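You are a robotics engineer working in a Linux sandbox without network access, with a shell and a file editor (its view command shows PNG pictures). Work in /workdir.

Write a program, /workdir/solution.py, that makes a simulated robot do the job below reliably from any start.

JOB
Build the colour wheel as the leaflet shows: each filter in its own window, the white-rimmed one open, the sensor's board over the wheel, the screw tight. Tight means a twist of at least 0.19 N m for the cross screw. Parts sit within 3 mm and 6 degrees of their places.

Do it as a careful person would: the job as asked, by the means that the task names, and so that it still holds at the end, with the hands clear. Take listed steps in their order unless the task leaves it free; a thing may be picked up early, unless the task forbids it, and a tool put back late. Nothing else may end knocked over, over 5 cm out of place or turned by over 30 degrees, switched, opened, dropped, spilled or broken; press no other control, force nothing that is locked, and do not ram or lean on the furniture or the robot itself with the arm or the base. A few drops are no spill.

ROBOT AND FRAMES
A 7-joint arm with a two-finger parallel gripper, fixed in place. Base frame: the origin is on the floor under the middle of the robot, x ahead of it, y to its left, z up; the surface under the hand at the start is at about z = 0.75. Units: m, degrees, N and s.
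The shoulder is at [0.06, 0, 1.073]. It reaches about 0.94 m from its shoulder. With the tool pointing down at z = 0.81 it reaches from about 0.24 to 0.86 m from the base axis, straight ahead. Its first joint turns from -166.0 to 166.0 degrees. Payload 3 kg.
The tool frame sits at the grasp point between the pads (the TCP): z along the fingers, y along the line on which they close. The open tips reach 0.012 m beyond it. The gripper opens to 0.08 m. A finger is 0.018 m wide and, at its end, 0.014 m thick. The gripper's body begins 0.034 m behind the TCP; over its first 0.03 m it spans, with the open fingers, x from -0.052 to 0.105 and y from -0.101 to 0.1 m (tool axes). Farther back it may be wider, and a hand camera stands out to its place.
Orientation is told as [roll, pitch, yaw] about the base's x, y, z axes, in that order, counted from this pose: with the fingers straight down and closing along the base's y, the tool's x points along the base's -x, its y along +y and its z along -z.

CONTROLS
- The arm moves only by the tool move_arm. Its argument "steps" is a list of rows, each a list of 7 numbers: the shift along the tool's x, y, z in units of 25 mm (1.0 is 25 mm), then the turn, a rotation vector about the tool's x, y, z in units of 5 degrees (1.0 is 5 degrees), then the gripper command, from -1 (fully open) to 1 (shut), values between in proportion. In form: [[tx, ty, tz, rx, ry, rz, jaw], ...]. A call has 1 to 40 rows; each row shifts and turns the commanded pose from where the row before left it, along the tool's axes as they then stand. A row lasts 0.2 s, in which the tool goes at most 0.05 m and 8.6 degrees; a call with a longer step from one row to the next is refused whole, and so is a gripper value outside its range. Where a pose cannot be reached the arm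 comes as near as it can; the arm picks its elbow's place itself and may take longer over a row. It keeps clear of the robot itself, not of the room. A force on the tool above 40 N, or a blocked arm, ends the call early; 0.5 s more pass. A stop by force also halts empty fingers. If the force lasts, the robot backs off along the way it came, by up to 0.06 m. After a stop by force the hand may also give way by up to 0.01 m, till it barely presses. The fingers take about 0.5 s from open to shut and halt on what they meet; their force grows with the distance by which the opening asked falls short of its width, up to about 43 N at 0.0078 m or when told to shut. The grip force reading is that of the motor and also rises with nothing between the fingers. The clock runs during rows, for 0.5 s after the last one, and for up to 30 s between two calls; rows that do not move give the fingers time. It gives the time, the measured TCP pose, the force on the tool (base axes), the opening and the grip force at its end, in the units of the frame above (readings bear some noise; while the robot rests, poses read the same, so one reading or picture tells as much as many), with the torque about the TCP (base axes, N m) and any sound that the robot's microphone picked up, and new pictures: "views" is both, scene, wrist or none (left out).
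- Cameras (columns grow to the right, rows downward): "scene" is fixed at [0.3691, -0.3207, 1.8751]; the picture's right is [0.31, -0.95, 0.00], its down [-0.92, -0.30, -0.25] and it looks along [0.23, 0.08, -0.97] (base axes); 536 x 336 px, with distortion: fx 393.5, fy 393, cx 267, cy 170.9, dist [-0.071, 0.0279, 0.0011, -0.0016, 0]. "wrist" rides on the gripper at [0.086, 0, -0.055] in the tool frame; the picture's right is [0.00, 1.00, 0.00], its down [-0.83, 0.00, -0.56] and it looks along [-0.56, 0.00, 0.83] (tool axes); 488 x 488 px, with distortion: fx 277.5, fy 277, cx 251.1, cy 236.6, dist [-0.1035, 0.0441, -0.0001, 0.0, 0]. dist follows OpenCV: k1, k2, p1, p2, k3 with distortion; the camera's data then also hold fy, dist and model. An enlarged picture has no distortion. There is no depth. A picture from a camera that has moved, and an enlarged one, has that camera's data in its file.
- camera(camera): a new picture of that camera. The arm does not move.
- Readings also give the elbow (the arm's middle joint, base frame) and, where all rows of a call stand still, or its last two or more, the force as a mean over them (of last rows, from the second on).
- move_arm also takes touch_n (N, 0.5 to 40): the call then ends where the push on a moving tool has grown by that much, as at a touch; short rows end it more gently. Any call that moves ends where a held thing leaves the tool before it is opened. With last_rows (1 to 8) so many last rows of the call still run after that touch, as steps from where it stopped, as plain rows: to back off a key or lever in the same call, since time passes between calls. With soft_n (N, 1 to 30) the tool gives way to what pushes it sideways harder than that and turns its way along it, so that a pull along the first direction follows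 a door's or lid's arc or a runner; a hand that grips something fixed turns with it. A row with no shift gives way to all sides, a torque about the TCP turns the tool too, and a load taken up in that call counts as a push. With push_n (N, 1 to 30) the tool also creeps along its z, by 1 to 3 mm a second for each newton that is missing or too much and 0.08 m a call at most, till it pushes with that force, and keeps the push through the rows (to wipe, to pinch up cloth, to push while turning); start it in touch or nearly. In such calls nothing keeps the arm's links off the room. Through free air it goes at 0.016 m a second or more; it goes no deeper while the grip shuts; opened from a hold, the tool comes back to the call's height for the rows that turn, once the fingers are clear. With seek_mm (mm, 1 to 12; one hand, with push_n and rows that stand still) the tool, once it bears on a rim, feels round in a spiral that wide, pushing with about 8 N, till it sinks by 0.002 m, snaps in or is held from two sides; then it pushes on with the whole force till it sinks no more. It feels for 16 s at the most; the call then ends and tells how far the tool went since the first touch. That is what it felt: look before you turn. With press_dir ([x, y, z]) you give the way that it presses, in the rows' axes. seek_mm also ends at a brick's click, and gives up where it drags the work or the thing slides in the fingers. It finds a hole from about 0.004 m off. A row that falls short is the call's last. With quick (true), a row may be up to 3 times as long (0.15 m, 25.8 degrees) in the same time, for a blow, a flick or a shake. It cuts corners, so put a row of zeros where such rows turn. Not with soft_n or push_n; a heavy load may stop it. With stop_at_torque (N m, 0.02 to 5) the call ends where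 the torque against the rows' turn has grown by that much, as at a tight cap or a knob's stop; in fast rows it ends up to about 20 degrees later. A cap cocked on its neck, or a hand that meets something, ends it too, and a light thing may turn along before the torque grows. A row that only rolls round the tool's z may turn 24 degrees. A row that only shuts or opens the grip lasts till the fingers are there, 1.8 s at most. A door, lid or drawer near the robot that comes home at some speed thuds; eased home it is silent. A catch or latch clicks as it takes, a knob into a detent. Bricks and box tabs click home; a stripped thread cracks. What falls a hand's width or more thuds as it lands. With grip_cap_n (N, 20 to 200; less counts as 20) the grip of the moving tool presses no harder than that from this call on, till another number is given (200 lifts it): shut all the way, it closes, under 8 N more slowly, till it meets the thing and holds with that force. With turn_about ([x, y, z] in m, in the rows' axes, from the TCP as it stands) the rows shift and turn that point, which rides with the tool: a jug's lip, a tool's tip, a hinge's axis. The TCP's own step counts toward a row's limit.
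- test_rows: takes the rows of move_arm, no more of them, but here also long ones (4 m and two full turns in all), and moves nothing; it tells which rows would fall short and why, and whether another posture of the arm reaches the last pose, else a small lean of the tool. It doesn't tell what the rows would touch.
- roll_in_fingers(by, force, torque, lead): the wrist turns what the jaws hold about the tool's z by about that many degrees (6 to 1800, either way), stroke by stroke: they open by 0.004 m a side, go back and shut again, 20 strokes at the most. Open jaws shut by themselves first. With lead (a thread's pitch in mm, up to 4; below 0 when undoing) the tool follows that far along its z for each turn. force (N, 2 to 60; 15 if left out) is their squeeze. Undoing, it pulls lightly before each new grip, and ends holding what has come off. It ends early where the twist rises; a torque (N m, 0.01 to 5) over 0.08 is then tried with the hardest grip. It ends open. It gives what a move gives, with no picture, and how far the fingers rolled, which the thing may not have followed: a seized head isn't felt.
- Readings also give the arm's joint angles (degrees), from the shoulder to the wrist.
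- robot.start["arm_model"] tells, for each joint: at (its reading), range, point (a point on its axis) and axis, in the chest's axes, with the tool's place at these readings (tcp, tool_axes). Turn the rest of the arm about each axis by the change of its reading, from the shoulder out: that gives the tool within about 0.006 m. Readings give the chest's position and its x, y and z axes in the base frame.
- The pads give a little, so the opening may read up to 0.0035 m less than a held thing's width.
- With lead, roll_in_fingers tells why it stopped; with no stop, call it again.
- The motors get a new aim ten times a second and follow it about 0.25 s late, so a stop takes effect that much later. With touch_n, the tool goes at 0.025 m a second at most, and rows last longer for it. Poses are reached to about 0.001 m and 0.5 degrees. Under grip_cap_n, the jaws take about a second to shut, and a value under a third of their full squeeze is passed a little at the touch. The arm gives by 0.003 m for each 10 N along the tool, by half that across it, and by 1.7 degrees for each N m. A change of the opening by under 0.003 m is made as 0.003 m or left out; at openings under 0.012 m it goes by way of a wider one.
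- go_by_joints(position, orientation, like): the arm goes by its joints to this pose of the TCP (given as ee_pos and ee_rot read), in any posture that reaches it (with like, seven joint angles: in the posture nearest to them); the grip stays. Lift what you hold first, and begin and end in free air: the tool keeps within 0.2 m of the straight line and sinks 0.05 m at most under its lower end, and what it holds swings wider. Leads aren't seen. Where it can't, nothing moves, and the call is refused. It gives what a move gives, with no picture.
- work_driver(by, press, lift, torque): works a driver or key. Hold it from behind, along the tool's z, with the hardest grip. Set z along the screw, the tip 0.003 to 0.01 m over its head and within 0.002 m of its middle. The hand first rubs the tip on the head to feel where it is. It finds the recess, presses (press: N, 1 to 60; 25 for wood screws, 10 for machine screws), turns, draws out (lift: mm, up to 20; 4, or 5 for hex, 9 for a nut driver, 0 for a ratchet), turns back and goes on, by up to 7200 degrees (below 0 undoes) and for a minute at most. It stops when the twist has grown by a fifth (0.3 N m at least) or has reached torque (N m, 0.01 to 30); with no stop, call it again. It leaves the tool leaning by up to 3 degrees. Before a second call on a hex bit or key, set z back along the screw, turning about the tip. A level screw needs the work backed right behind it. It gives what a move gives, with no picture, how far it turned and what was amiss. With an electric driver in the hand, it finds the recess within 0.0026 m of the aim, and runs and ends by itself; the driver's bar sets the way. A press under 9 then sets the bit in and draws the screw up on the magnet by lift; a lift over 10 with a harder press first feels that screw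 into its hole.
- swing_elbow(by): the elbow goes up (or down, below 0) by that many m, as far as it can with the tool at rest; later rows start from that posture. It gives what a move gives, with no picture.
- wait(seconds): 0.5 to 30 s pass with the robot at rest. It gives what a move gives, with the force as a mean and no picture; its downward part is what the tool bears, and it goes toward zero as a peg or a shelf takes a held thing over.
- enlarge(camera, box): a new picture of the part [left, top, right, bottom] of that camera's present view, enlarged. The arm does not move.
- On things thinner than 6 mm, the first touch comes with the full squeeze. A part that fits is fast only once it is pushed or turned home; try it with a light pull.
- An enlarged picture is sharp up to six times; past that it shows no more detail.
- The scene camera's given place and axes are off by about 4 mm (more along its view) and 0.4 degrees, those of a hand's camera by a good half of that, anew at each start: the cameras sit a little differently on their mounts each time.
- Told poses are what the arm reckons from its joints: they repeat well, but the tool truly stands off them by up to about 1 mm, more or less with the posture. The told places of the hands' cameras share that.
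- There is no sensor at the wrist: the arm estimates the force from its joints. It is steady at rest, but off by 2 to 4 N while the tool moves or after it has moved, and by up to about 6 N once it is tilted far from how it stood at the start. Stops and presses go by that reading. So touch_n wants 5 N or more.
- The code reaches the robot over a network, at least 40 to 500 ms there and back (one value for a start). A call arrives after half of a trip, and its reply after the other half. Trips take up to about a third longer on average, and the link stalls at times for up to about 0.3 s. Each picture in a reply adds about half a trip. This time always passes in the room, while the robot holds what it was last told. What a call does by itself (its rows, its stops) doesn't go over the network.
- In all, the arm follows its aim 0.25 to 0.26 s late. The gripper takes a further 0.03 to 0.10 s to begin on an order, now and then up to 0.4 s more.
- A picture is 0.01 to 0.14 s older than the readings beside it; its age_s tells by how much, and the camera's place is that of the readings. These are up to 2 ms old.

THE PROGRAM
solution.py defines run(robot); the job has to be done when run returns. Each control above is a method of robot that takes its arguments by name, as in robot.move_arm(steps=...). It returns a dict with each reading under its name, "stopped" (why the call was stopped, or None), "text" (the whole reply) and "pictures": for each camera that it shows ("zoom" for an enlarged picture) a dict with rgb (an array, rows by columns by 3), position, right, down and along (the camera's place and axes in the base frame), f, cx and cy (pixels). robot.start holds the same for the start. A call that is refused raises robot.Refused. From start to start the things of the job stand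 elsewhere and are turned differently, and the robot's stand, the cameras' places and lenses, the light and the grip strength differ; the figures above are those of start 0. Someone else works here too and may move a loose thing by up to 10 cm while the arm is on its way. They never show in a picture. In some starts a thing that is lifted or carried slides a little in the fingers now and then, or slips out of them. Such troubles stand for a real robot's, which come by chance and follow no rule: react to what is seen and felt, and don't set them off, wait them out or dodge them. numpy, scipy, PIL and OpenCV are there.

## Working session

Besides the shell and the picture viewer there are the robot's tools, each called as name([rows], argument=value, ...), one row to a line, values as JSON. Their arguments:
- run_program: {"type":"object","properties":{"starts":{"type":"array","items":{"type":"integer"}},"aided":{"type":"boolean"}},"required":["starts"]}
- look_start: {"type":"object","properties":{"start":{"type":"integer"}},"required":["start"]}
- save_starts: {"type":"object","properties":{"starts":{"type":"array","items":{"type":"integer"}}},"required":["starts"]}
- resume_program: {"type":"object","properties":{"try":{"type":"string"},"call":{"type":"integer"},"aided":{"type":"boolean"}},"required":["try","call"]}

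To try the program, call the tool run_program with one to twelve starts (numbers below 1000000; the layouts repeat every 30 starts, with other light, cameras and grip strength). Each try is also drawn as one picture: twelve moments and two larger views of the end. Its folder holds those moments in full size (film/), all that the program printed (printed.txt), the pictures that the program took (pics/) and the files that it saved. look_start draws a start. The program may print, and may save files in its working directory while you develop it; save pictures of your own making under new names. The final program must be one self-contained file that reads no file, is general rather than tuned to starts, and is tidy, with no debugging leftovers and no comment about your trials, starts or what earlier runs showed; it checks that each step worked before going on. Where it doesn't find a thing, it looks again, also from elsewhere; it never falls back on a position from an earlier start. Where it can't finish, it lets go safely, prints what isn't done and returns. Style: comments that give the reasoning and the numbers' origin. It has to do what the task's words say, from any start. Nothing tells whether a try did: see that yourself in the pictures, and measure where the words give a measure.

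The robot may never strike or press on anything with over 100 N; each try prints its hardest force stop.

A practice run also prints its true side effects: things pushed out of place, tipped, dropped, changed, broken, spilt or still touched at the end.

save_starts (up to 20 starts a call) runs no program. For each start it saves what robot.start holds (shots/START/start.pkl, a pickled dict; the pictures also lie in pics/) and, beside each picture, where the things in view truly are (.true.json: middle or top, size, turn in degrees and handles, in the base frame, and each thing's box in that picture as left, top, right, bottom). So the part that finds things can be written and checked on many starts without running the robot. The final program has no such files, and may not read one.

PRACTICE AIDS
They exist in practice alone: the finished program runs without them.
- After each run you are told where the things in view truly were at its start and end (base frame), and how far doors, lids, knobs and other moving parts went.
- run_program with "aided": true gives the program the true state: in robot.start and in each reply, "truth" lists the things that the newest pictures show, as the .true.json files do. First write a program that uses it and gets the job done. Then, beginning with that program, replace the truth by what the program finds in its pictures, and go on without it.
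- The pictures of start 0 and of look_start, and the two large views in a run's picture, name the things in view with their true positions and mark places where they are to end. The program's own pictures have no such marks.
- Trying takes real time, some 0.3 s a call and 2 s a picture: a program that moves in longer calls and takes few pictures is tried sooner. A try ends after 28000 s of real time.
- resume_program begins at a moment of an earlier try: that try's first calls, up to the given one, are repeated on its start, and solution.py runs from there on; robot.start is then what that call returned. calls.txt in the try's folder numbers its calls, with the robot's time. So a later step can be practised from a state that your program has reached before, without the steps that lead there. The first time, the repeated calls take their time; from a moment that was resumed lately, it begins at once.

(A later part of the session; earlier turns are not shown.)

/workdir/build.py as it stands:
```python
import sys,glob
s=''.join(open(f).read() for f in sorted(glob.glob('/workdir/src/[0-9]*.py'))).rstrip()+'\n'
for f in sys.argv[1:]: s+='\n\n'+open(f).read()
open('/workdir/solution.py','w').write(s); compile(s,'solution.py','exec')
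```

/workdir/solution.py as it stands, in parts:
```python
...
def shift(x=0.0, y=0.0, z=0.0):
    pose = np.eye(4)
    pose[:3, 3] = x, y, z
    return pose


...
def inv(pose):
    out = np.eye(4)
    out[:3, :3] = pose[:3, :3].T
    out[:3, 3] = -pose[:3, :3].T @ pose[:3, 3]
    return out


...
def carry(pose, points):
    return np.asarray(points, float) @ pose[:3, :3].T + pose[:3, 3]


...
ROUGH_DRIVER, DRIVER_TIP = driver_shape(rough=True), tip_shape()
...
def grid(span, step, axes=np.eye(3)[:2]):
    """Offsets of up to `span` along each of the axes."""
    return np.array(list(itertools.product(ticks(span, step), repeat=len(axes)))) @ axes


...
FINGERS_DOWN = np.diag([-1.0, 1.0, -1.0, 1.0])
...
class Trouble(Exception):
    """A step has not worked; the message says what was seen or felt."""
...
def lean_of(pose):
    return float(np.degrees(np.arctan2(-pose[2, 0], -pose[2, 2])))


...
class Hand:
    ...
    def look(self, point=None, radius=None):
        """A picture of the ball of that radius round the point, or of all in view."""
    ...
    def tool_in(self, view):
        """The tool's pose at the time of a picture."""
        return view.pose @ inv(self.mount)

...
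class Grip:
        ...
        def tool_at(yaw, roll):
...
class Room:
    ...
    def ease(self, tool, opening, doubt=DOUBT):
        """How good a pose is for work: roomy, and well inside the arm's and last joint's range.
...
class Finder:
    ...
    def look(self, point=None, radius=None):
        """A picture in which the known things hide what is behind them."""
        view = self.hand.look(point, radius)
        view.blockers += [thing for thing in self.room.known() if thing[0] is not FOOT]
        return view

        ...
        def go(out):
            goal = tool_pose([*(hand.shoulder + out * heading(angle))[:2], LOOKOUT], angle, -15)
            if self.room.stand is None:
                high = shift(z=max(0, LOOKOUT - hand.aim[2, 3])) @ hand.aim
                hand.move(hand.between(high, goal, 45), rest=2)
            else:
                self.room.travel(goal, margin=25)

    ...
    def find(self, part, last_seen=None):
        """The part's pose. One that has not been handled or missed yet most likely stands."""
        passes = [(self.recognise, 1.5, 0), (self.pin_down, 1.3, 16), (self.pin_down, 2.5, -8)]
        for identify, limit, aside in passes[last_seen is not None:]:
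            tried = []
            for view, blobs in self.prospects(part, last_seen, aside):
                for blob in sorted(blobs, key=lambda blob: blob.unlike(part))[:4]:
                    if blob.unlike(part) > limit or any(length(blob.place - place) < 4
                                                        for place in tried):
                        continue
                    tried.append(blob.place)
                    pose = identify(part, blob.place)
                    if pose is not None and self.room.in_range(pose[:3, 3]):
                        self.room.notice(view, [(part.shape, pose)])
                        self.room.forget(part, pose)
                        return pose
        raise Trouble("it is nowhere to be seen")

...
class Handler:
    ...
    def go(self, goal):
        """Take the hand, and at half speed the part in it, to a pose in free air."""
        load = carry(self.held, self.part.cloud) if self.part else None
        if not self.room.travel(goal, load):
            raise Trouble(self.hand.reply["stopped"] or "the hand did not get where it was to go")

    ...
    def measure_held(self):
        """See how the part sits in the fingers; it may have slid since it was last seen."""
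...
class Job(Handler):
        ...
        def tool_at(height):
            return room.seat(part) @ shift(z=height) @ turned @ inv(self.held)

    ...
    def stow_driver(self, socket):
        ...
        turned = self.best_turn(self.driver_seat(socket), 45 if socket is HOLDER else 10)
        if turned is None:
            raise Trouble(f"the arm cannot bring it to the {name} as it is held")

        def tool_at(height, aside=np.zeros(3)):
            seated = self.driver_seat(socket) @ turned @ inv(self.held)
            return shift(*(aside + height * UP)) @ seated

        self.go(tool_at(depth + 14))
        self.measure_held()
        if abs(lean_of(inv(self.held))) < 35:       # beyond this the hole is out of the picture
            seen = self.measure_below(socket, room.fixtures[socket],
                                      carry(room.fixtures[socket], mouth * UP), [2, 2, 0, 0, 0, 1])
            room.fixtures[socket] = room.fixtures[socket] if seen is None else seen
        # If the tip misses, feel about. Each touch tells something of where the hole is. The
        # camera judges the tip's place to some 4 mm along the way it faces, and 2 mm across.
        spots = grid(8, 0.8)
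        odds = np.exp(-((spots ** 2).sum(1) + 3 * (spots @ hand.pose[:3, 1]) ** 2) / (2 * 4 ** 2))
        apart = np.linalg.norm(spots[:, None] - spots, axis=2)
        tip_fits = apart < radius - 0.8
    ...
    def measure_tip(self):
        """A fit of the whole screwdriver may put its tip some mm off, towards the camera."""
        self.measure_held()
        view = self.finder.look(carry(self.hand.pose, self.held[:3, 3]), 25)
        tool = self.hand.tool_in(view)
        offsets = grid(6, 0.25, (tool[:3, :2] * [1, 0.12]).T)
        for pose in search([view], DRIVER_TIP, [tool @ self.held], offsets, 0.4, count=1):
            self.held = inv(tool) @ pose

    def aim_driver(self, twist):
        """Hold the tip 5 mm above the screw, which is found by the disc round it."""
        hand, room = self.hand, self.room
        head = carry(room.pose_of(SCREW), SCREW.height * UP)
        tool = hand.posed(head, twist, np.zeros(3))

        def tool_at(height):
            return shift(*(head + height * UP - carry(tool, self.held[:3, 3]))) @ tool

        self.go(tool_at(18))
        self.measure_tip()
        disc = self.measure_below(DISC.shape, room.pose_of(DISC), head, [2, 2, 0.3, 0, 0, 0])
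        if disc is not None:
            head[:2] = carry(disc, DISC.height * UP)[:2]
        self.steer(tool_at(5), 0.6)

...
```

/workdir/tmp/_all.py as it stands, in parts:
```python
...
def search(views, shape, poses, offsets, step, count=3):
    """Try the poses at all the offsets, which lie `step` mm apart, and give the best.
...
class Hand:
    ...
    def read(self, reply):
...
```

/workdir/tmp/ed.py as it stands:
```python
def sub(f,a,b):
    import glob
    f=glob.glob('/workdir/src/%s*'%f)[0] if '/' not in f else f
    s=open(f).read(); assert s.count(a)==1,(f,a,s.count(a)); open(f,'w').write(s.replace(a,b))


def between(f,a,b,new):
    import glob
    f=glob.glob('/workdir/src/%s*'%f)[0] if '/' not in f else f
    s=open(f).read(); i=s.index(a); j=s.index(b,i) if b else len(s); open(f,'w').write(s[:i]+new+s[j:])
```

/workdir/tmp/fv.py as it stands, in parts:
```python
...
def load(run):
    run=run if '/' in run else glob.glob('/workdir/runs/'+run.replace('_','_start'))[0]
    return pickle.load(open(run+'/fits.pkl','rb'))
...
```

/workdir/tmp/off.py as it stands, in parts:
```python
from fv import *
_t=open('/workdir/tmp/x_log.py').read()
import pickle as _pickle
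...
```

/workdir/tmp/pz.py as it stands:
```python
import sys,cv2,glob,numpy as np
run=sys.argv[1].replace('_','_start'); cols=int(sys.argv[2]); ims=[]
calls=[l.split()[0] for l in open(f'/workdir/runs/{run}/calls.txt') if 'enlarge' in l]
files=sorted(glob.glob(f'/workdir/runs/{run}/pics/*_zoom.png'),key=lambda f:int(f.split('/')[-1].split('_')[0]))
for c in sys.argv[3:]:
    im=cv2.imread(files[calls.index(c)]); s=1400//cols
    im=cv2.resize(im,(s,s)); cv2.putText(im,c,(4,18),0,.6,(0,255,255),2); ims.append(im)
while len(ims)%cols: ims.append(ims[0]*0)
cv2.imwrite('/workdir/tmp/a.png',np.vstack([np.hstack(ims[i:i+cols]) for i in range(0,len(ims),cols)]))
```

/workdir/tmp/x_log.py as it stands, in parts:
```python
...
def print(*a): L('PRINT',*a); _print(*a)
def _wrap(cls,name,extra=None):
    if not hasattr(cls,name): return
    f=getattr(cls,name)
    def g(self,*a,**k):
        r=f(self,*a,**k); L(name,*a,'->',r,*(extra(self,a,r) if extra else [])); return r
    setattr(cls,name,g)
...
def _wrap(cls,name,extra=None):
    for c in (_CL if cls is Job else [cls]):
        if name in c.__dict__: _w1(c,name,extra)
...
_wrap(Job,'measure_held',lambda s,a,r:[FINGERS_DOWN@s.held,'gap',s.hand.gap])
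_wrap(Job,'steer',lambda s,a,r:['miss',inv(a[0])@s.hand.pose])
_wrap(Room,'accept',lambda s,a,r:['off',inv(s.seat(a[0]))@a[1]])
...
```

View /workdir/tmp/a.png

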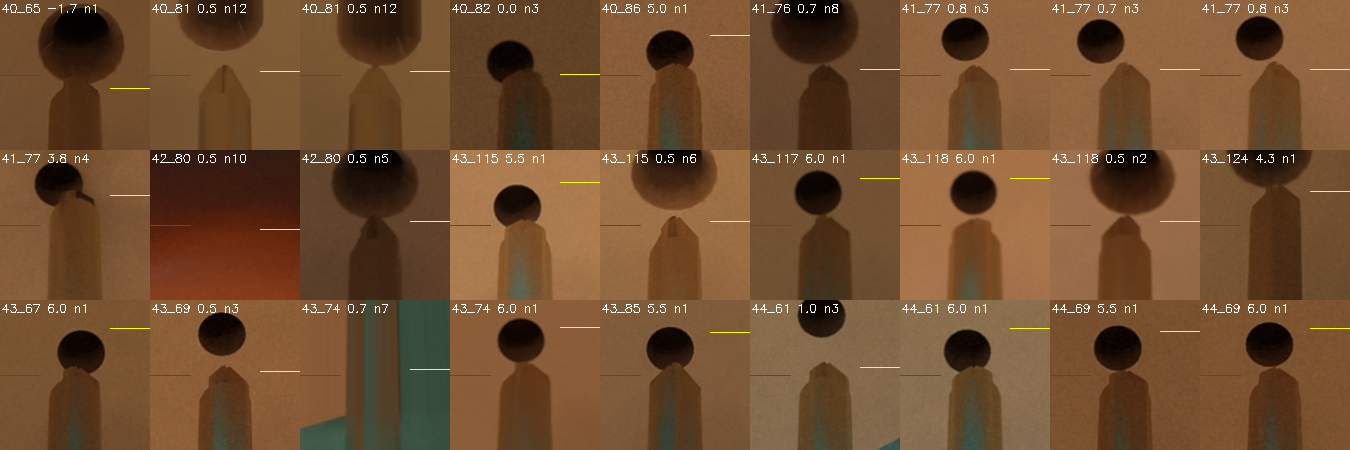

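```bash
cd /workdir && python3 tmp/pz.py 045_137 5 633 637 715 791 869 634 638 716 792 870 627 640 718 794 872; sed -n '641,712p' runs/045_start137/calls.txt | awk '{printf "%s ", $2-p; p=$2}'
```

```text
1478.5 1.3 1.3 1.3 1.7 1.3 1.3 1.3 1.7 1.3 1.5 1.3 1.3 1.8 1.3 1.3 1.3 1.3 1.7 1.3 1.4 1.2 1.5 1.8 1.3 1.3 1.3 1.3 1.8 1.3 1.5 1.3 1.3 1.8 1.3 1.7 1.4 1.9 1.3 1.7 1.8 1.2 1.7 1.7 1.4 1.3 1.4 1.8 1.3 1.5 1.3 1.3 1.3 1.3 1.8 1.3 1.5 1.4 1.2 3.3 1.7 1.3 3.3 1.7 1.4 1.3 3.3 1.7 1.4 3.3 1.6 3.2 
```

View /workdir/tmp/a.png

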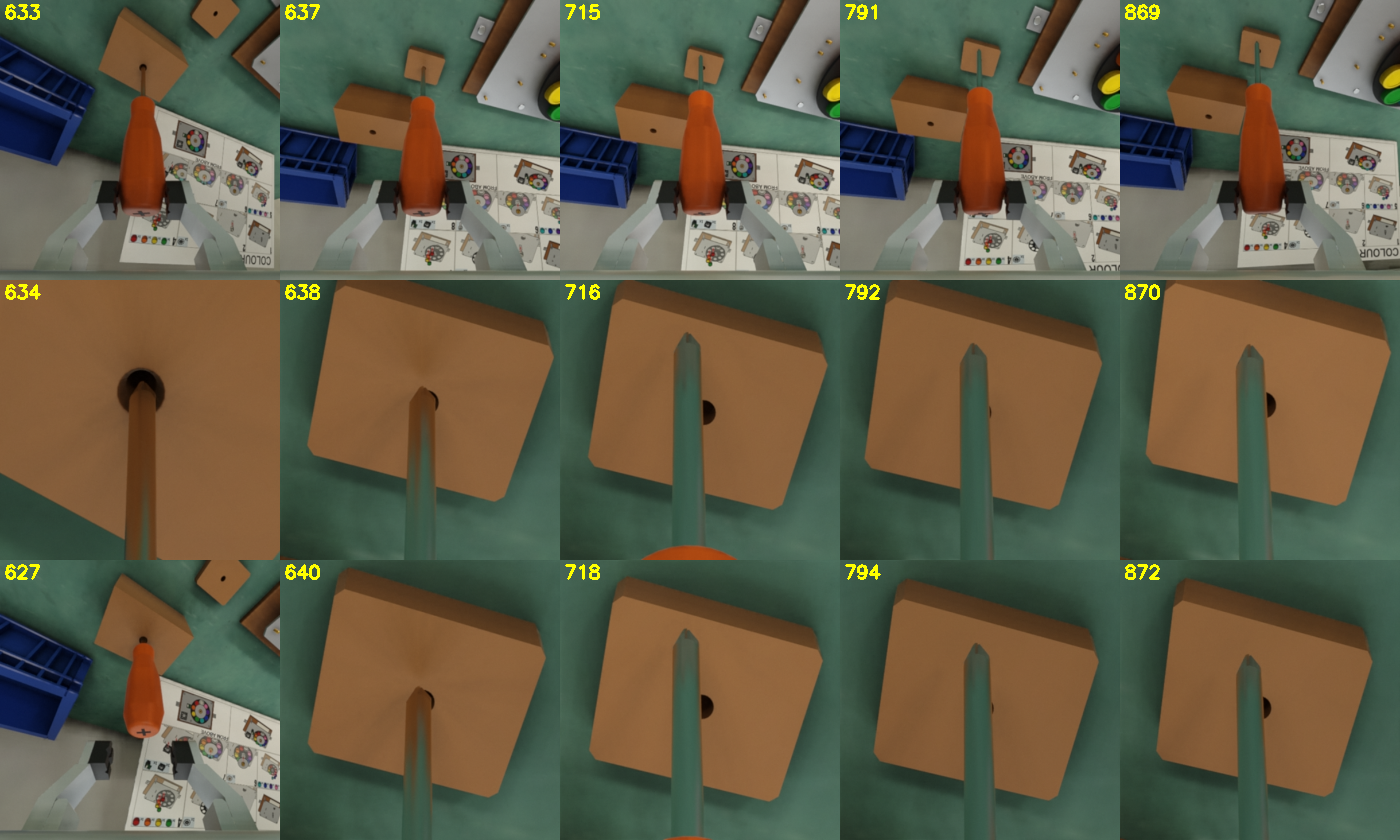

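```bash
cd /workdir/tmp && cat > t_mv.py <<'E'
import glob,re,pickle,numpy as np
# moves seen in logs: consecutive finds of a part with 'no longer where it was' between
n=0;out=[]
for run in sorted(glob.glob('/workdir/runs/0[34]*_start*/log.txt')):
    L=open(run).read().split('\n'); n+=1; last={}; flag=None
    for l in L:
        m=re.search(r' find ([a-z ]+?) (None|\(.*?\)) -> \[(\S+) (\S+)',l)
        if 'no longer where' in l: flag=l.split('PRINT ')[1].split(':')[0]
        if m:
            p=np.array([float(m[3]),float(m[4])])
            if flag==m[1] and m[1] in last:
                q=last[m[1]]; out.append((run.split('/')[3],m[1].split()[0],round(np.hypot(*(p-q))),round(np.hypot(q[0]-60,q[1])),round(np.hypot(p[0]-60,p[1])))); flag=None
            last[m[1]]=p
print(n,len(out)); print(' | '.join('%s %s d%d %d>%d'%(o[0].replace('_start','_'),*o[1:]) for o in out))
d=pickle.load(open('lay.pkl','rb')); rng=np.random.default_rng(0); R=[]
for s,(st,fx,T) in d.items():
    for k,p in T.items():
        if any(w in k for w in('filter','spacer','disc','fan','sensor')) or k=='cross screw':
            a=rng.uniform(0,6.28,400); m=rng.uniform(50,100,400)
            R.append(np.hypot(p[0,3]-60+m*np.cos(a),p[1,3]+m*np.sin(a)))
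R=np.array(R); print([(t,round(float((R>t).mean()),4)) for t in (880,895,905,915,930,945)])
E
python3 t_mv.py
```

```text
60 20
030_0 shaft d75 683>644 | 035_5 red d58 866>811 | 035_7 teal d59 490>468 | 040_62 red d61 656>596 | 040_82 purple d57 722>777 | 040_86 green d101 531>465 | 041_111 wheel d94 452>481 | 041_73 pink d0 817>817 | 041_73 pink d0 817>817 | 041_73 pink d0 817>817 | 041_73 pink d0 817>817 | 041_73 pink d0 817>817 | 041_75 red d76 653>645 | 042_101 retaining d74 763>726 | 042_106 retaining d63 767>794 | 042_80 orange d70 732>769 | 042_84 shaft d99 471>417 | 043_69 retaining d88 762>675 | 043_74 blue d54 850>887 | 044_61 green d70 740>753
[(880, 0.0252), (895, 0.0164), (905, 0.012), (915, 0.0087), (930, 0.0052), (945, 0.0024)]
```

```bash
cd /workdir && cp -r src tmp/src_045 && cd tmp && python3 - <<'E'
from ed import *
sub('80','''raise Trouble("it is nowhere to be seen")''','''raise Trouble("it is nowhere to be seen within the arm's reach")''')
sub('90','''        self.go(tool_at(depth + 14))
        self.measure_held()
        if abs(lean_of(inv(self.held))) < 35:       # beyond this the hole is out of the picture
            seen =''','''        # The tip is measured beside the hole, whose dark rim could be taken for it.
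        self.go(tool_at(depth + 14) @ shift(y=radius + 7))
        self.measure_held()
        if abs(lean_of(inv(self.held))) < 35:       # beyond this both are out of the picture
            self.measure_tip()
            seen =''')
sub('90','''        """A fit of the whole screwdriver may put its tip some mm off, towards the camera."""
        self.measure_held()
        view = self.finder.look(carry(self.hand.pose, self.held[:3, 3]), 25)
        tool = self.hand.tool_in(view)
        offsets = grid(6, 0.25, (tool[:3, :2] * [1, 0.12]).T)
        for pose in search([view], DRIVER_TIP, [tool @ self.held], offsets, 0.4, count=1):
            self.held = inv(tool) @ pose
''','''        """A fit of the whole screwdriver may miss its tip by some mm, the way that it can swing."""
        view = self.finder.look(carry(self.hand.pose, self.held[:3, 3]), 25)
        tool = self.hand.tool_in(view)
        guess, across = tool @ self.held, tool[:3, 1]
        offsets = grid(8, 0.25, np.array([np.cross(across, guess[:3, 2]), across / 10]))
        for pose in search([view], DRIVER_TIP, [guess], offsets, 0.4, count=1):
            self.held = inv(tool) @ pose
''')
sub('90','''        self.go(tool_at(18))
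        self.measure_tip()
''','''        self.go(tool_at(18))
        self.measure_held()
        self.measure_tip()
''')
s=open('x_log.py').read()
if "'measure_tip'" not in s:
    s=s.replace("_wrap(Job,'steer'","_wrap(Job,'measure_tip',lambda s,a,r:[FINGERS_DOWN@s.held])\n_wrap(Job,'steer'"); open('x_log.py','w').write(s)
E
cd /workdir && python3 build.py && python3 tmp/lint.py && awk 'length>100' solution.py; python3 build.py tmp/x_log.py
```

```text
unused {'run': [2372]}
is_dark 386 {'hue'}
undefined set()
[]
blank runs [] 2379
```

```bash
cd /workdir/tmp && python3 - <<'E'
from ed import *
sub('90','''        self.go(tool_at(depth + 14) @ shift(y=radius + 7))
''','''        beside = [tool_at(depth + 14) @ shift(y=side * (radius + 7)) for side in (-1, 1)]
        self.go(max(beside, key=lambda tool: room.ease(tool, hand.gap)))
''')
E
cd /workdir && python3 build.py && python3 tmp/lint.py && awk 'length>100' solution.py; python3 build.py tmp/x_log.py
```

```text
unused {'run': [2373]}
is_dark 386 {'hue'}
undefined set()
[]
blank runs [] 2380
```

run_program(starts=[137,139,140,141,145,164])

```text
start 137: the program ran to its end; ended at 1439 s after 675 calls; force stops 0; side effects: none; picture: runs/046_start137/film.png
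truly, at the start (base frame, m): shaft spacer middle [0.478, 0.634, 0.756], turned -159.0 degrees; wheel disc middle [0.283, 0.544, 0.757], turned -47.0 degrees; red filter middle [0.48, 0.224, 0.758], turned 148.0 degrees; orange filter middle [0.691, 0.453, 0.758], turned 178.0 degrees; yellow filter middle [0.422, 0.36, 0.758], turned 156.0 degrees; green filter middle [0.774, 0.284, 0.758], turned -31.0 degrees; teal filter middle [0.754, 0.232, 0.758], turned 117.0 degrees; blue filter middle [0.671, 0.052, 0.758], turned -69.0 degrees; purple filter middle [0.62, 0.218, 0.758], turned 146.0 degrees; pink filter middle [0.352, 0.373, 0.758], turned 35.0 degrees; retaining disc middle [0.427, 0.717, 0.756], turned -41.0 degrees; home sensor middle [0.284, 0.757, 0.764], turned 2.0 degrees; cooling fan middle [0.389, 0.609, 0.757], turned -18.0 degrees; cross screw middle [0.617, 0.573, 0.759], turned 36.0 degrees; screw holder middle [0.675, 0.378, 0.758], turned -45.0 degrees; cross screwdriver middle [0.779, 0.4, 0.851], turned -44.0 degrees
truly, at the end (base frame, m): wheel disc middle [0.477, 0.477, 0.814], turned -44.0 degrees; red filter middle [0.474, 0.427, 0.813], turned 133.0 degrees; orange filter middle [0.506, 0.437, 0.813], turned 94.0 degrees; yellow filter middle [0.526, 0.465, 0.813], turned -169.0 degrees; green filter middle [0.522, 0.499, 0.813], turned -45.0 degrees; teal filter middle [0.498, 0.523, 0.813], turned -167.0 degrees; blue filter middle [0.464, 0.525, 0.813], turned 67.0 degrees; purple filter middle [0.436, 0.505, 0.813], turned -58.0 degrees; pink filter middle [0.427, 0.473, 0.813], turned 72.0 degrees; retaining disc middle [0.477, 0.477, 0.827], turned -35.0 degrees; home sensor middle [0.528, 0.415, 0.809], turned -45.0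 degrees; cooling fan middle [0.586, 0.439, 0.803], turned -135.0 degrees; cross screw middle [0.477, 0.477, 0.828], turned 83.0 degrees; cross screwdriver middle [0.78, 0.397, 0.851], turned 15.0 degrees; leaflet middle [0.677, 0.72, 0.883], turned -39.0 degrees; screw holder middle [0.671, 0.374, 0.758], turned -44.0 degrees
The colour wheel is built.

start 139: the program ran to its end; ended at 1187 s after 597 calls; force stops 0; side effects: none; picture: runs/046_start139/film.png
truly, at the start (base frame, m): shaft spacer middle [0.157, 0.784, 0.756], turned 42.0 degrees; wheel disc middle [0.265, 0.541, 0.757], turned 135.0 degrees; red filter middle [0.606, 0.29, 0.758], turned 36.0 degrees; orange filter middle [0.648, 0.333, 0.758], turned -134.0 degrees; yellow filter middle [0.464, 0.293, 0.758], turned 53.0 degrees; green filter middle [0.619, 0.542, 0.758], turned -77.0 degrees; teal filter middle [0.634, 0.113, 0.758], turned 12.0 degrees; blue filter middle [0.611, 0.19, 0.758], turned 78.0 degrees; purple filter middle [0.388, 0.348, 0.758], turned -78.0 degrees; pink filter middle [0.428, 0.617, 0.758], turned -105.0 degrees; retaining disc middle [0.402, 0.757, 0.756], turned -128.0 degrees; home sensor middle [0.337, 0.713, 0.764], turned -96.0 degrees; cooling fan middle [0.458, 0.686, 0.757], turned -8.0 degrees; cross screw middle [0.589, 0.334, 0.759], turned -35.0 degrees
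truly, at the end (base frame, m): wheel disc middle [0.478, 0.477, 0.814], turned -45.0 degrees; red filter middle [0.474, 0.427, 0.813], turned 102.0 degrees; orange filter middle [0.507, 0.436, 0.813], turned 12.0 degrees; yellow filter middle [0.526, 0.464, 0.813], turned -71.0 degrees; green filter middle [0.523, 0.498, 0.813], turned 180.0 degrees; teal filter middle [0.499, 0.522, 0.813], turned -82.0 degrees; blue filter middle [0.465, 0.525, 0.813], turned 93.0 degrees; purple filter middle [0.437, 0.505, 0.813], turned -53.0 degrees; pink filter middle [0.428, 0.472, 0.813], turned 118.0 degrees; retaining disc middle [0.478, 0.477, 0.827], turned -115.0 degrees; home sensor middle [0.528, 0.414, 0.809], turned -45.0 degrees; cooling fan middle [0.586, 0.44, 0.803], turned -45.0 degrees; cross screw middle [0.477, 0.477, 0.828], turned 17.0 degrees; screw holder middle [0.674, 0.378, 0.758], turned -45.0 degrees; leaflet middle [0.658, 0.784, 0.883], turned -38.0 degrees; cross screwdriver middle [0.807, 0.28, 0.851], turned -16.0 degrees
screwdriver: the hand met something in its way
The colour wheel is built.

start 140: the program ran to its end; ended at 1330 s after 586 calls; force stops 0; side effects: none; picture: runs/046_start140/film.png
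truly, at the start (base frame, m): shaft spacer middle [0.691, 0.018, 0.756], turned 57.0 degrees; wheel disc middle [0.433, -0.214, 0.757], turned -134.0 degrees; red filter middle [0.794, -0.35, 0.758], turned 121.0 degrees; orange filter middle [0.64, -0.445, 0.758], turned 165.0 degrees; yellow filter middle [0.375, -0.374, 0.758], turned 149.0 degrees; green filter middle [0.544, -0.416, 0.758], turned -34.0 degrees; teal filter middle [0.578, -0.493, 0.758], turned 137.0 degrees; blue filter middle [0.361, -0.431, 0.758], turned -103.0 degrees; purple filter middle [0.759, -0.201, 0.758], turned -167.0 degrees; pink filter middle [0.512, -0.525, 0.758], turned -151.0 degrees; retaining disc middle [0.734, 0.11, 0.756], turned 70.0 degrees; home sensor middle [0.567, 0.18, 0.764], turned -149.0 degrees; cooling fan middle [0.495, 0.257, 0.757], turned -43.0 degrees; cross screw middle [0.478, -0.604, 0.759], turned 175.0 degrees; screw holder middle [0.695, -0.36, 0.758], turned -90.0 degrees
truly, at the end (base frame, m): wheel disc middle [0.625, -0.15, 0.814], turned -89.0 degrees; red filter middle [0.587, -0.184, 0.813], turned -8.0 degrees; orange filter middle [0.617, -0.199, 0.813], turned -44.0 degrees; yellow filter middle [0.651, -0.193, 0.813], turned 148.0 degrees; green filter middle [0.672, -0.167, 0.813], turned -123.0 degrees; teal filter middle [0.671, -0.133, 0.813], turned -132.0 degrees; blue filter middle [0.649, -0.107, 0.813], turned -62.0 degrees; purple filter middle [0.616, -0.102, 0.813], turned -146.0 degrees; pink filter middle [0.586, -0.119, 0.813], turned -129.0 degrees; retaining disc middle [0.625, -0.15, 0.827], turned 50.0 degrees; home sensor middle [0.617, -0.23, 0.809], turned -90.0 degrees; cooling fan middle [0.675, -0.253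, 0.803], turned -90.0 degrees; cross screw middle [0.625, -0.15, 0.828], turned 62.0 degrees; screw holder middle [0.693, -0.36, 0.758], turned -90.0 degrees; leaflet middle [0.964, -0.088, 0.883], turned -92.0 degrees; cross screwdriver middle [0.77, -0.497, 0.851], turned -9.0 degrees
The colour wheel is built.

start 141: the program ran to its end; ended at 1617 s after 741 calls; force stops 0; side effects: none; picture: runs/046_start141/film.png
truly, at the start (base frame, m): shaft spacer middle [0.533, 0.57, 0.756], turned 69.0 degrees; wheel disc middle [0.332, 0.359, 0.757], turned 26.0 degrees; red filter middle [0.608, -0.016, 0.758], turned 49.0 degrees; orange filter middle [0.627, 0.532, 0.758], turned 176.0 degrees; yellow filter middle [0.712, 0.059, 0.758], turned -94.0 degrees; green filter middle [0.473, 0.241, 0.758], turned -111.0 degrees; teal filter middle [0.739, 0.22, 0.758], turned 172.0 degrees; blue filter middle [0.781, 0.175, 0.758], turned 138.0 degrees; purple filter middle [0.607, 0.215, 0.758], turned -166.0 degrees; pink filter middle [0.468, 0.319, 0.758], turned 100.0 degrees; retaining disc middle [0.444, 0.615, 0.756], turned 69.0 degrees; home sensor middle [0.308, 0.513, 0.764], turned 85.0 degrees; cooling fan middle [0.467, 0.759, 0.757], turned 153.0 degrees
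truly, at the end (base frame, m): wheel disc middle [0.548, 0.406, 0.814], turned -45.0 degrees; red filter middle [0.545, 0.356, 0.813], turned 167.0 degrees; orange filter middle [0.578, 0.366, 0.813], turned -149.0 degrees; yellow filter middle [0.597, 0.394, 0.813], turned -59.0 degrees; green filter middle [0.593, 0.428, 0.813], turned -105.0 degrees; teal filter middle [0.569, 0.452, 0.813], turned 98.0 degrees; blue filter middle [0.535, 0.454, 0.813], turned 134.0 degrees; purple filter middle [0.507, 0.434, 0.813], turned -150.0 degrees; pink filter middle [0.499, 0.401, 0.813], turned 137.0 degrees; retaining disc middle [0.548, 0.407, 0.827], turned 56.0 degrees; home sensor middle [0.599, 0.344, 0.809], turned -45.0 degrees; cooling fan middle [0.656, 0.369, 0.803], turned 135.0 degrees; cross screw middle [0.548, 0.407, 0.828], turned 37.0 degrees; leaflet middle [0.762, 0.639, 0.883], turned -34.0 degrees; screw holder middle [0.742, 0.305, 0.758], turned -45.0 degrees; cross screwdriver middle [0.927, 0.281, 0.851], turned -21.0 degrees
The colour wheel is built.

start 145: the program ran to its end; ended at 1440 s after 629 calls; force stops 0; side effects: none; picture: runs/046_start145/film.png
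truly, at the start (base frame, m): shaft spacer middle [0.732, 0.023, 0.756], turned -18.0 degrees; wheel disc middle [0.421, -0.035, 0.757], turned 172.0 degrees; red filter middle [0.64, -0.398, 0.758], turned 2.0 degrees; orange filter middle [0.524, -0.635, 0.758], turned -167.0 degrees; yellow filter middle [0.601, -0.633, 0.758], turned 44.0 degrees; green filter middle [0.433, -0.245, 0.758], turned 102.0 degrees; teal filter middle [0.57, -0.471, 0.758], turned -9.0 degrees; blue filter middle [0.526, -0.568, 0.758], turned 77.0 degrees; purple filter middle [0.522, -0.516, 0.758], turned 86.0 degrees; pink filter middle [0.758, -0.301, 0.758], turned 63.0 degrees; retaining disc middle [0.625, 0.23, 0.756], turned 105.0 degrees; home sensor middle [0.706, 0.098, 0.764], turned 66.0 degrees; cooling fan middle [0.566, 0.068, 0.757], turned -2.0 degrees; cross screw middle [0.536, -0.41, 0.759], turned 10.0 degrees
truly, at the end (base frame, m): wheel disc middle [0.625, -0.15, 0.814], turned -89.0 degrees; red filter middle [0.588, -0.183, 0.813], turned -66.0 degrees; orange filter middle [0.618, -0.199, 0.813], turned -114.0 degrees; yellow filter middle [0.652, -0.193, 0.813], turned -32.0 degrees; green filter middle [0.673, -0.166, 0.813], turned 129.0 degrees; teal filter middle [0.672, -0.132, 0.813], turned -58.0 degrees; blue filter middle [0.65, -0.106, 0.813], turned 98.0 degrees; purple filter middle [0.616, -0.101, 0.813], turned 77.0 degrees; pink filter middle [0.587, -0.119, 0.813], turned 85.0 degrees; retaining disc middle [0.625, -0.15, 0.827], turned 66.0 degrees; home sensor middle [0.617, -0.23, 0.809], turned -90.0 degrees; cooling fan middle [0.675, -0.253, 0.803], turned -90.0 degrees; cross screw middle [0.625, -0.15, 0.828], turned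 -133.0 degrees; leaflet middle [0.935, -0.185, 0.883], turned -82.0 degrees; screw holder middle [0.692, -0.36, 0.758], turned -90.0 degrees; cross screwdriver middle [0.738, -0.521, 0.851], turned -59.0 degrees
green filter: stopped in row 3: the held thing left the tool; the commanded pose is now the measured one
The colour wheel is built.

start 164: the program ran to its end; ended at 1642 s after 728 calls; force stops 0; side effects: none; picture: runs/046_start164/film.png
truly, at the start (base frame, m): shaft spacer middle [0.846, 0.014, 0.756], turned -85.0 degrees; wheel disc middle [0.638, 0.08, 0.757], turned 21.0 degrees; red filter middle [0.696, -0.361, 0.758], turned -114.0 degrees; orange filter middle [0.527, -0.339, 0.758], turned -25.0 degrees; yellow filter middle [0.608, -0.341, 0.758], turned -97.0 degrees; green filter middle [0.885, -0.212, 0.758], turned 156.0 degrees; teal filter middle [0.61, -0.454, 0.758], turned 69.0 degrees; blue filter middle [0.9, -0.121, 0.758], turned 76.0 degrees; purple filter middle [0.612, -0.258, 0.758], turned 14.0 degrees; pink filter middle [0.434, -0.342, 0.758], turned 102.0 degrees; retaining disc middle [0.823, 0.133, 0.756], turned -87.0 degrees; home sensor middle [0.794, 0.228, 0.764], turned 178.0 degrees; cooling fan middle [0.646, 0.344, 0.757], turned 134.0 degrees; cross screw middle [0.541, -0.097, 0.759], turned -86.0 degrees
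truly, at the end (base frame, m): wheel disc middle [0.725, -0.1, 0.814], turned -88.0 degrees; red filter middle [0.688, -0.134, 0.813], turned -123.0 degrees; orange filter middle [0.718, -0.15, 0.813], turned -2.0 degrees; yellow filter middle [0.751, -0.143, 0.813], turned -74.0 degrees; green filter middle [0.772, -0.116, 0.813], turned 154.0 degrees; teal filter middle [0.771, -0.082, 0.813], turned 12.0 degrees; blue filter middle [0.749, -0.056, 0.813], turned 49.0 degrees; purple filter middle [0.715, -0.051, 0.813], turned 35.0 degrees; pink filter middle [0.686, -0.07, 0.813], turned 154.0 degrees; retaining disc middle [0.725, -0.1, 0.827], turned -70.0 degrees; home sensor middle [0.717, -0.181, 0.809], turned -90.0 degrees; cooling fan middle [0.775, -0.203, 0.802], turned 90.0 degrees; cross screw middle [0.725, -0.1, 0.828], turned -26.0 degrees; cross screwdriver middle [0.883, -0.357, 0.851], turned -80.0 degrees; screw holder middle [0.792, -0.31, 0.758], turned -92.0 degrees; tool block middle [0.882, -0.355, 0.785], turned -108.0 degrees
retaining disc: stopped in row 8: the held thing left the tool; the commanded pose is now the measured one
cross screw: stopped in row 5: the held thing left the tool; the commanded pose is now the measured one
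screwdriver: it is not in the fingers
The colour wheel is built.
```

```bash
cd /workdir/tmp && python3 t_stow.py 046 | cut -c1-300; for r in ../runs/046_*; do echo $r; grep -E "measure_held ->|measure_tip" $r/log.txt | grep -B1 measure_tip | grep -v '^--' | sed -E 's/.*\[([^]]*)\].*/\1/' | awk 'NR%2{x=$1;y=$2;z=$3;next}{printf "(%.1f %.1f %.1f) ", $1-x,$2-y,$3-z}END{print ""}'; done; grep -n "met something" ../runs/046_start139/log.txt; n=$(grep -n "met something" ../runs/046_start139/log.txt | head -1 | cut -d: -f1); sed -n "$((n-22)),$((n+22))p" ../runs/046_start139/log.txt | sed -E 's/ +/ /g' | cut -c1-230
```

```text
046_start137 | L13 -1 | L-2 0 | L-1 0 | L16 54 (-0.5,-2.3)54 (1.2,-2.0)54 (-0.3,-1.3)0
046_start139 | L0 0 | | L0 0
046_start140 | L21 0 | L3 -2 | L27 -1
046_start141 | L45 -1 | L0 -1 | L53 -1 | L47 -1 | L0 -1 | L53 -1
046_start145 | L17 1 | L0 -1 | L23 -1
046_start164 | L41 6 (-3.7,-1.6)6 (3.4,1.3)-1 | L-70 -2 | L0 -1 | L39 -1
../runs/046_start137
(-0.2 -0.1 0.1) (0.0 0.0 0.0) (-0.2 -0.2 -0.0) (-0.5 0.0 0.0) (-0.5 0.1 -0.0) (-1.7 0.0 -0.1) (0.2 0.1 0.0) (-0.7 0.0 -0.0) (-0.5 0.1 0.1) 
../runs/046_start139
(-2.0 -0.1 0.0) (0.5 0.0 0.0) (0.2 0.0 0.0) (-0.5 -0.2 0.0) (0.2 -0.2 0.0) (-0.8 -0.1 0.0) (-1.5 -0.0 -0.0) 
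../runs/046_start140
(-0.7 0.1 0.3) (-0.5 0.1 0.0) (-0.3 0.1 0.0) (-1.5 -0.0 0.0) (-0.5 -0.0 0.0) (-0.4 -0.1 0.2) 
../runs/046_start141
(0.8 0.1 0.0) (0.2 -0.0 -0.0) (0.2 0.1 -0.0) (0.0 0.0 0.0) (-0.8 0.0 -0.0) (-0.5 0.0 0.0) 
../runs/046_start145
(-0.5 0.1 0.2) (-1.2 0.3 -0.0) (0.0 0.1 0.0) (-3.5 -0.0 -0.1) (-0.8 0.1 0.0) (-0.7 -0.1 0.3) 
../runs/046_start164
(1.0 0.2 0.0) (-0.2 0.0 0.0) (-0.5 0.0 0.0) (-0.5 0.0 0.0) 
749:1000.8 c498 PRINT screwdriver: the hand met something in its way
 969.5 c480 move 20 (478.1 478.2 1023.8) (0.0 -0.1 93.7) F (1.6 -2.3 -2.5) gap 29.1 J 27 19 24 102 -9 61 -39
 969.5 c482 fit#149 measure_held DRIVER.shape 0.86 [476.07 475.39 858.82 0.85 0.51 169.39]
 969.5 c482 measure_held -> None [-2.25 1.36 -165.17 0.73 -0.00 75.68] gap 29.10
 969.5 c483 measure_tip -> None [-2.00 1.21 -165.17 0.73 -0.00 75.68]
 969.5 c485 fit#150 measure_below DISC.shape 0.91 [476.50 476.55 821.62 0.14 0.18 5.10]
 975.1 c486 move 5 {'touch_n': 12} (478.2 479.3 1010.2) (0.0 -0.1 93.8) F (1.2 0.0 -0.9) gap 29.1 J 27 20 24 103 -9 59 -39
 975.1 c486 steer [477.61 478.60 1010.22 131.49 -122.93 0.00] 0.60 -> None miss [0.12 -0.18 -0.23 0.00 -0.10 0.06]
 988.0 c487 work 0 {'by': 3600, 'press': 10, 'lift': 4, 'torque': 0.3} (478.3 478.5 998.1) (-0.8 -0.9 29.4) F (1.7 0.8 1.1) gap 29.9 turned: 0.0 | stopped: the twist has grown J 35 19 16 105 -7 56 24
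 989.6 c488 move 5 (477.7 478.8 1017.6) (-0.7 -0.8 29.4) F (1.8 -1.7 -2.6) gap 29.9 J 35 18 16 103 -7 59 24
 989.6 c488 tighten -> None
 989.6 c489 test None every row is in reach
 989.6 c489 best_turn [806.31 277.29 756.00 0.00 0.00 121.26] -> [0.00 0.00 0.00 0.00 0.00 30.00]
 989.6 c489 >>> stow_driver 
 989.6 c490 test None every row is in reach
 989.6 c490 best_turn [806.31 277.29 756.00 0.00 0.00 121.26] 10 -> [0.00 0.00 0.00 0.00 0.00 30.00]
 995.1 c491 move 23 (796.1 283.5 998.3) (-0.6 -0.5 69.7) F (1.8 -1.5 0.2) gap 29.9 J 15 55 12 45 -10 80 -45
 995.1 c493 fit#151 measure_held DRIVER.shape 0.93 [795.05 282.07 832.64 0.05 -1.00 151.41]
 995.1 c493 measure_held -> None [-2.33 1.50 -165.85 0.36 -0.53 81.68] gap 29.90
 995.1 c494 measure_tip -> None [-3.08 1.40 -165.85 0.36 -0.53 81.68]
 995.1 c496 fit#152 measure_below BLOCK 0.96 [806.45 277.20 750.42 0.00 0.00 121.19]
1000.0 c497 move 5 {'touch_n': 12} (806.4 280.9 990.9) (-0.5 -0.1 69.6) F (1.9 0.5 -0.4) gap 29.9 J 20 67 4 23 -4 89 -48
1000.8 c498 move 3 {'touch_n': 12} (806.4 280.9 990.9) (-0.5 -0.1 69.6) F (2.0 0.5 -0.3) gap 29.9 out of reach, approached as far as the arm can: row 1 (row 1: the arm is stretched; short by 0.003 m and 0.0 degrees) J 20 67 4 23 -
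1000.8 c498 PRINT screwdriver: the hand met something in its way
1000.8 c498 >>> free_hand
1002.0 c499 move 12 (805.0 280.4 1006.4) (-0.7 -0.2 69.6) F (0.8 -2.0 -0.8) gap 29.9 out of reach, approached as far as the arm can: row 3 (row 3: the arm is stretched; short by 0.009 m and 0.0 degrees) J 20 65 4 25 -4 89 -48
1002.0 c500 test None every row is in reach
1002.0 c500 best_turn [806.45 277.20 756.00 0.00 0.00 121.19] -> [0.00 0.00 0.00 0.00 0.00 50.00]
1002.0 c500 >>> stow_driver 
1002.0 c501 test None every row is in reach
1002.0 c501 best_turn [806.45 277.20 756.00 0.00 0.00 121.19] 10 -> [0.00 0.00 0.00 0.00 0.00 50.00]
1003.9 c502 go_b 0 {'position': [0.7862773460639173, 0.2733670610986807, 1.0064], 'orientation': [-0.7, -0.2, 69.6], 'like': [19.6, 65.2, 4.1, 51.74655191151233, -4.0, 89.3, -48.2]} (786.1 273.6 1006.8) (-0.8 -0.1 69.5) F (-0.2 0.
1006.1 c503 move 8 (795.3 281.4 999.1) (-0.4 -0.1 89.4) F (1.0 -0.3 -1.2) gap 29.9 J 12 56 20 44 -17 81 -63
1006.1 c505 fit#153 measure_held DRIVER.shape 0.91 [794.25 278.34 835.24 0.49 -1.13 171.04]
1006.1 c505 measure_held -> None [-2.26 1.47 -164.02 -0.03 -0.97 81.69] gap 29.90
1006.1 c506 measure_tip -> None [-3.76 1.44 -164.04 -0.03 -0.97 81.69]
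1006.1 c508 fit#154 measure_below BLOCK 0.95 [806.49 277.06 750.42 0.00 0.00 121.44]
1010.3 c509 move 6 {'touch_n': 12} (805.5 284.0 989.5) (-0.7 0.8 89.9) F (-0.4 1.0 -0.6) gap 29.9 J 16 67 18 26 -17 88 -66
1011.6 c510 move 3 {'touch_n': 12} (805.6 284.1 989.5) (-0.7 0.8 89.9) F (-0.4 -1.6 -1.6) gap 29.9 J 17 64 14 30 -14 86 -66
1012.8 c511 move 3 {'touch_n': 12} (806.4 283.8 989.6) (-0.9 0.7 89.9) F (-0.9 -1.6 -0.5) gap 29.9 J 17 66 14 27 -14 88 -66
1014.2 c512 move 3 {'touch_n': 12} (806.2 283.8 989.4) (-0.8 0.8 89.9) F (-0.4 -1.4 -0.2) gap 29.9 J 17 66 14 27 -14 88 -66
1014.2 c512 steer [806.35 282.80 989.98 126.93 -127.48 1.39] 0.50 -> None miss [-0.20 0.56 0.33 0.24 0.10 -0.15]
1022.6 c513 move 40 {'touch_n': 8} (807.1 282.9 920.0) (-0.8 0.7 89.9) F (0.0 0.0 0.2) gap 29.9 stopped in row 39: the force on the tool changed by as much as was asked; the commanded pose now lies on the row's line, as far along 
1022.6 c513 lower [806.35 282.80 912.98 126.93 -127.48 1.39] -> 7.27
1023.8 c514 move 2 (807.8 282.6 920.0) (-0.8 0.7 89.9) F (1.0 0.4 0.4) gap 39.8 J 16 62 12 44 -12 74 -65
1025.8 c515 move 7 (806.9 282.9 971.0) (-0.8 0.7 89.9) F (1.7 -0.3 -2.1) gap 39.8 J 16 62 12 37 -12 82 -66
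```

```bash
cd /workdir && cat tmp/wy.sh; bash tmp/wy.sh runs/046* | cut -c1-420; n=$(grep -n "not in the fingers" runs/046_start164/log.txt | head -1 | cut -d: -f1); sed -n "$((n-24)),$((n+3))p" runs/046_start164/log.txt | sed -E 's/ +/ /g' | cut -c1-200
```

```text
#!/bin/bash
# wheel yaws and driver calls of runs
for r in "$@"; do echo -n "${r#runs/0}: " | sed 's/start//'; awk '/measure_screw/{n++} n>=1' $r/log.txt | grep -E "accept wheel|PRINT wheel|review -> [a-z]|c[0-9]+ +work" | sed -E 's/ +/ /g; s/.*no recess.*/N/; s/.*slid off.*/S/; s/.*work.*turned: (-?[0-9]+).*twist.*/t\1/; s/.*work.*stopped.*/?/; s/.*work.*turned.*/~/; s/accept wheel disc \[[^]]*\] -> (True|False) off \[[-0-9.]+ [-0-9.]+ [-0-9.]+ [-0-9.]+ [-0-9.]+ /\1/; s/True//; s/^ ?[0-9.]+ c[0-9]+ //; s/[0-9]\]//; s/PRINT.*/P/; s/review -> //; s/ filter//g' | tr '\n' ' ' | cut -c1-220; done
46_137: -0.3 2.8 2.3 1.0 ~ t452 t78 t0 0.9 0.9 0.8 
46_139: -8.2 0.5 ~ ~ t79 t0 0.2 0.3 0.2 
46_140: -1.0 1.0 ~ t692 t0 1.0 1.0 0.9 
46_141: -2.2 1.2 ~ N t19 -5.9 -5.9 0.8 t0 0.5 0.5 0.5 
46_145: -0.1 1.9 ~ ~ t5 1.4 1.4 1.4 
46_164: -1.6 1.7 ~ t694 t0 1.8 1.8 1.8 
 999.7 c484 move 4 {'touch_n': 12} (797.9 -308.2 959.9) (-0.4 -42.1 30.4) F (0.3 -1.2 -1.3) gap 27.3 J -40 45 18 79 37 40 -85
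1001.1 c485 move 3 {'touch_n': 12} (797.3 -307.5 959.9) (-0.4 -42.1 30.4) F (0.2 -0.2 -1.1) gap 27.3 J -40 45 18 80 37 40 -85
1001.1 c485 steer [798.85 -308.58 959.93 -36.14 134.06 13.85] 0.50 -> None miss [0.50 0.57 -0.08 0.24 -0.13 -0.16]
1004.2 c486 move 13 {'touch_n': 8} (796.9 -307.5 944.8) (-0.3 -42.1 30.3) F (-0.7 -0.9 1.0) gap 27.3 stopped in row 12: the force on the tool changed by as much as was asked; the commanded pose now li
1004.2 c486 lower [795.65 -310.18 938.93 -36.14 134.06 13.85] -> 5.62
1006.1 c487 move 6 (788.7 -304.3 944.6) (-3.5 -43.8 32.4) F (1.5 -1.2 -0.7) gap 27.3 J -43 44 21 84 40 35 -91
1007.5 c488 move 2 (788.6 -304.3 944.6) (-3.5 -43.8 32.4) F (1.3 -1.3 -0.7) gap 38.2 J -43 44 21 84 40 35 -91
1009.2 c489 move 5 (788.1 -304.2 977.9) (-3.5 -43.8 32.4) F (0.4 -1.1 -0.8) gap 38.2 J -42 41 20 84 39 37 -89
1012.4 c490 move 12 (759.2 -294.0 1000.4) (-0.1 0.0 52.4) F (2.1 -0.4 -0.6) gap 79.8 J -24 44 2 63 -1 72 -75
1016.4 c492 move 14 (759.4 -294.1 1000.3) (0.0 -0.3 -22.8) F (1.0 -1.0 -1.1) gap 79.8 J -17 44 -10 63 7 73 -3
1020.3 c494 move 14 (759.3 -293.7 1000.0) (0.1 0.1 -97.8) F (0.7 -0.9 -1.2) gap 79.8 J -10 46 -21 63 16 74 68
1020.3 c495 fit#200 find_socket HOLDER 0.94 [794.52 -310.21 749.72 0.00 0.00 90.27]
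1020.3 c495 fit#201 find_socket DRIVER.shape 0.89 [794.78 -310.72 756.96 -3.29 2.78 90.21]
1020.3 c495 find_socket 90.24 -> [794.78 -310.72 756.96 -3.29 2.78 90.21]
1020.3 c496 test None every row is in reach
1020.3 c496 choose_grip [794.78 -310.72 756.96 -3.29 2.78 90.21] ,,, -> GRIP [300, 0] twist 7.44 spare 18.75 clear 26.00
1031.8 c497 move 20 (793.3 -299.0 968.7) (-3.5 1.6 30.2) F (0.5 0.0 -0.6) gap 39.1 J -20 55 -2 50 -2 74 -51
1031.8 c498 fit#202 confirm DRIVER.shape 0.91 [794.52 -310.76 756.49 -3.24 2.81 88.66]
1033.7 c499 move 3 {'touch_n': 12} (792.6 -298.5 968.0) (-3.5 1.6 28.8) F (0.1 -0.3 -1.3) gap 39.1 J -20 54 -3 51 -1 74 -50
1033.7 c499 steer [793.86 -299.51 967.90 44.39 -173.58 5.95] 2.00 -> None miss [0.21 0.36 0.14 0.00 -0.07 -0.15]
1036.7 c500 move 11 {'touch_n': 12} (793.0 -298.8 923.3) (-3.5 1.7 28.4) F (0.8 0.8 -0.6) gap 39.1 J -20 56 -3 54 -1 69 -49
1036.7 c500 steer [793.86 -299.51 922.91 44.39 -173.58 5.95] 0.60 -> None miss [0.01 -0.11 -0.14 -0.01 0.06 0.24]
1038.0 c501 move 2 (793.1 -298.8 923.3) (-3.5 1.7 28.4) F (0.9 0.6 -0.6) gap 27.5 J -20 56 -3 54 -1 69 -49
1040.8 c502 move 12 (793.5 -293.2 998.3) (-3.4 1.7 28.4) F (-0.4 -0.5 -1.2) gap 0.0 stopped in row 11: the held thing left the tool; the commanded pose is now the measured one J -20 54 -3 47 -2 78 -49
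1040.8 c502 PRINT screwdriver: it is not in the fingers
1040.8 c502 >>> free_hand
1043.1 c503 move 12 (792.2 -292.8 1055.2) (-3.5 1.6 28.4) F (1.4 -0.9 -0.9) gap 0.0 out of reach, approached as far as the arm can: row 8 (row 8: the arm is stretched; short by 0.007 m and 0.0 degrees
1043.1 c503 >>> tighten
```

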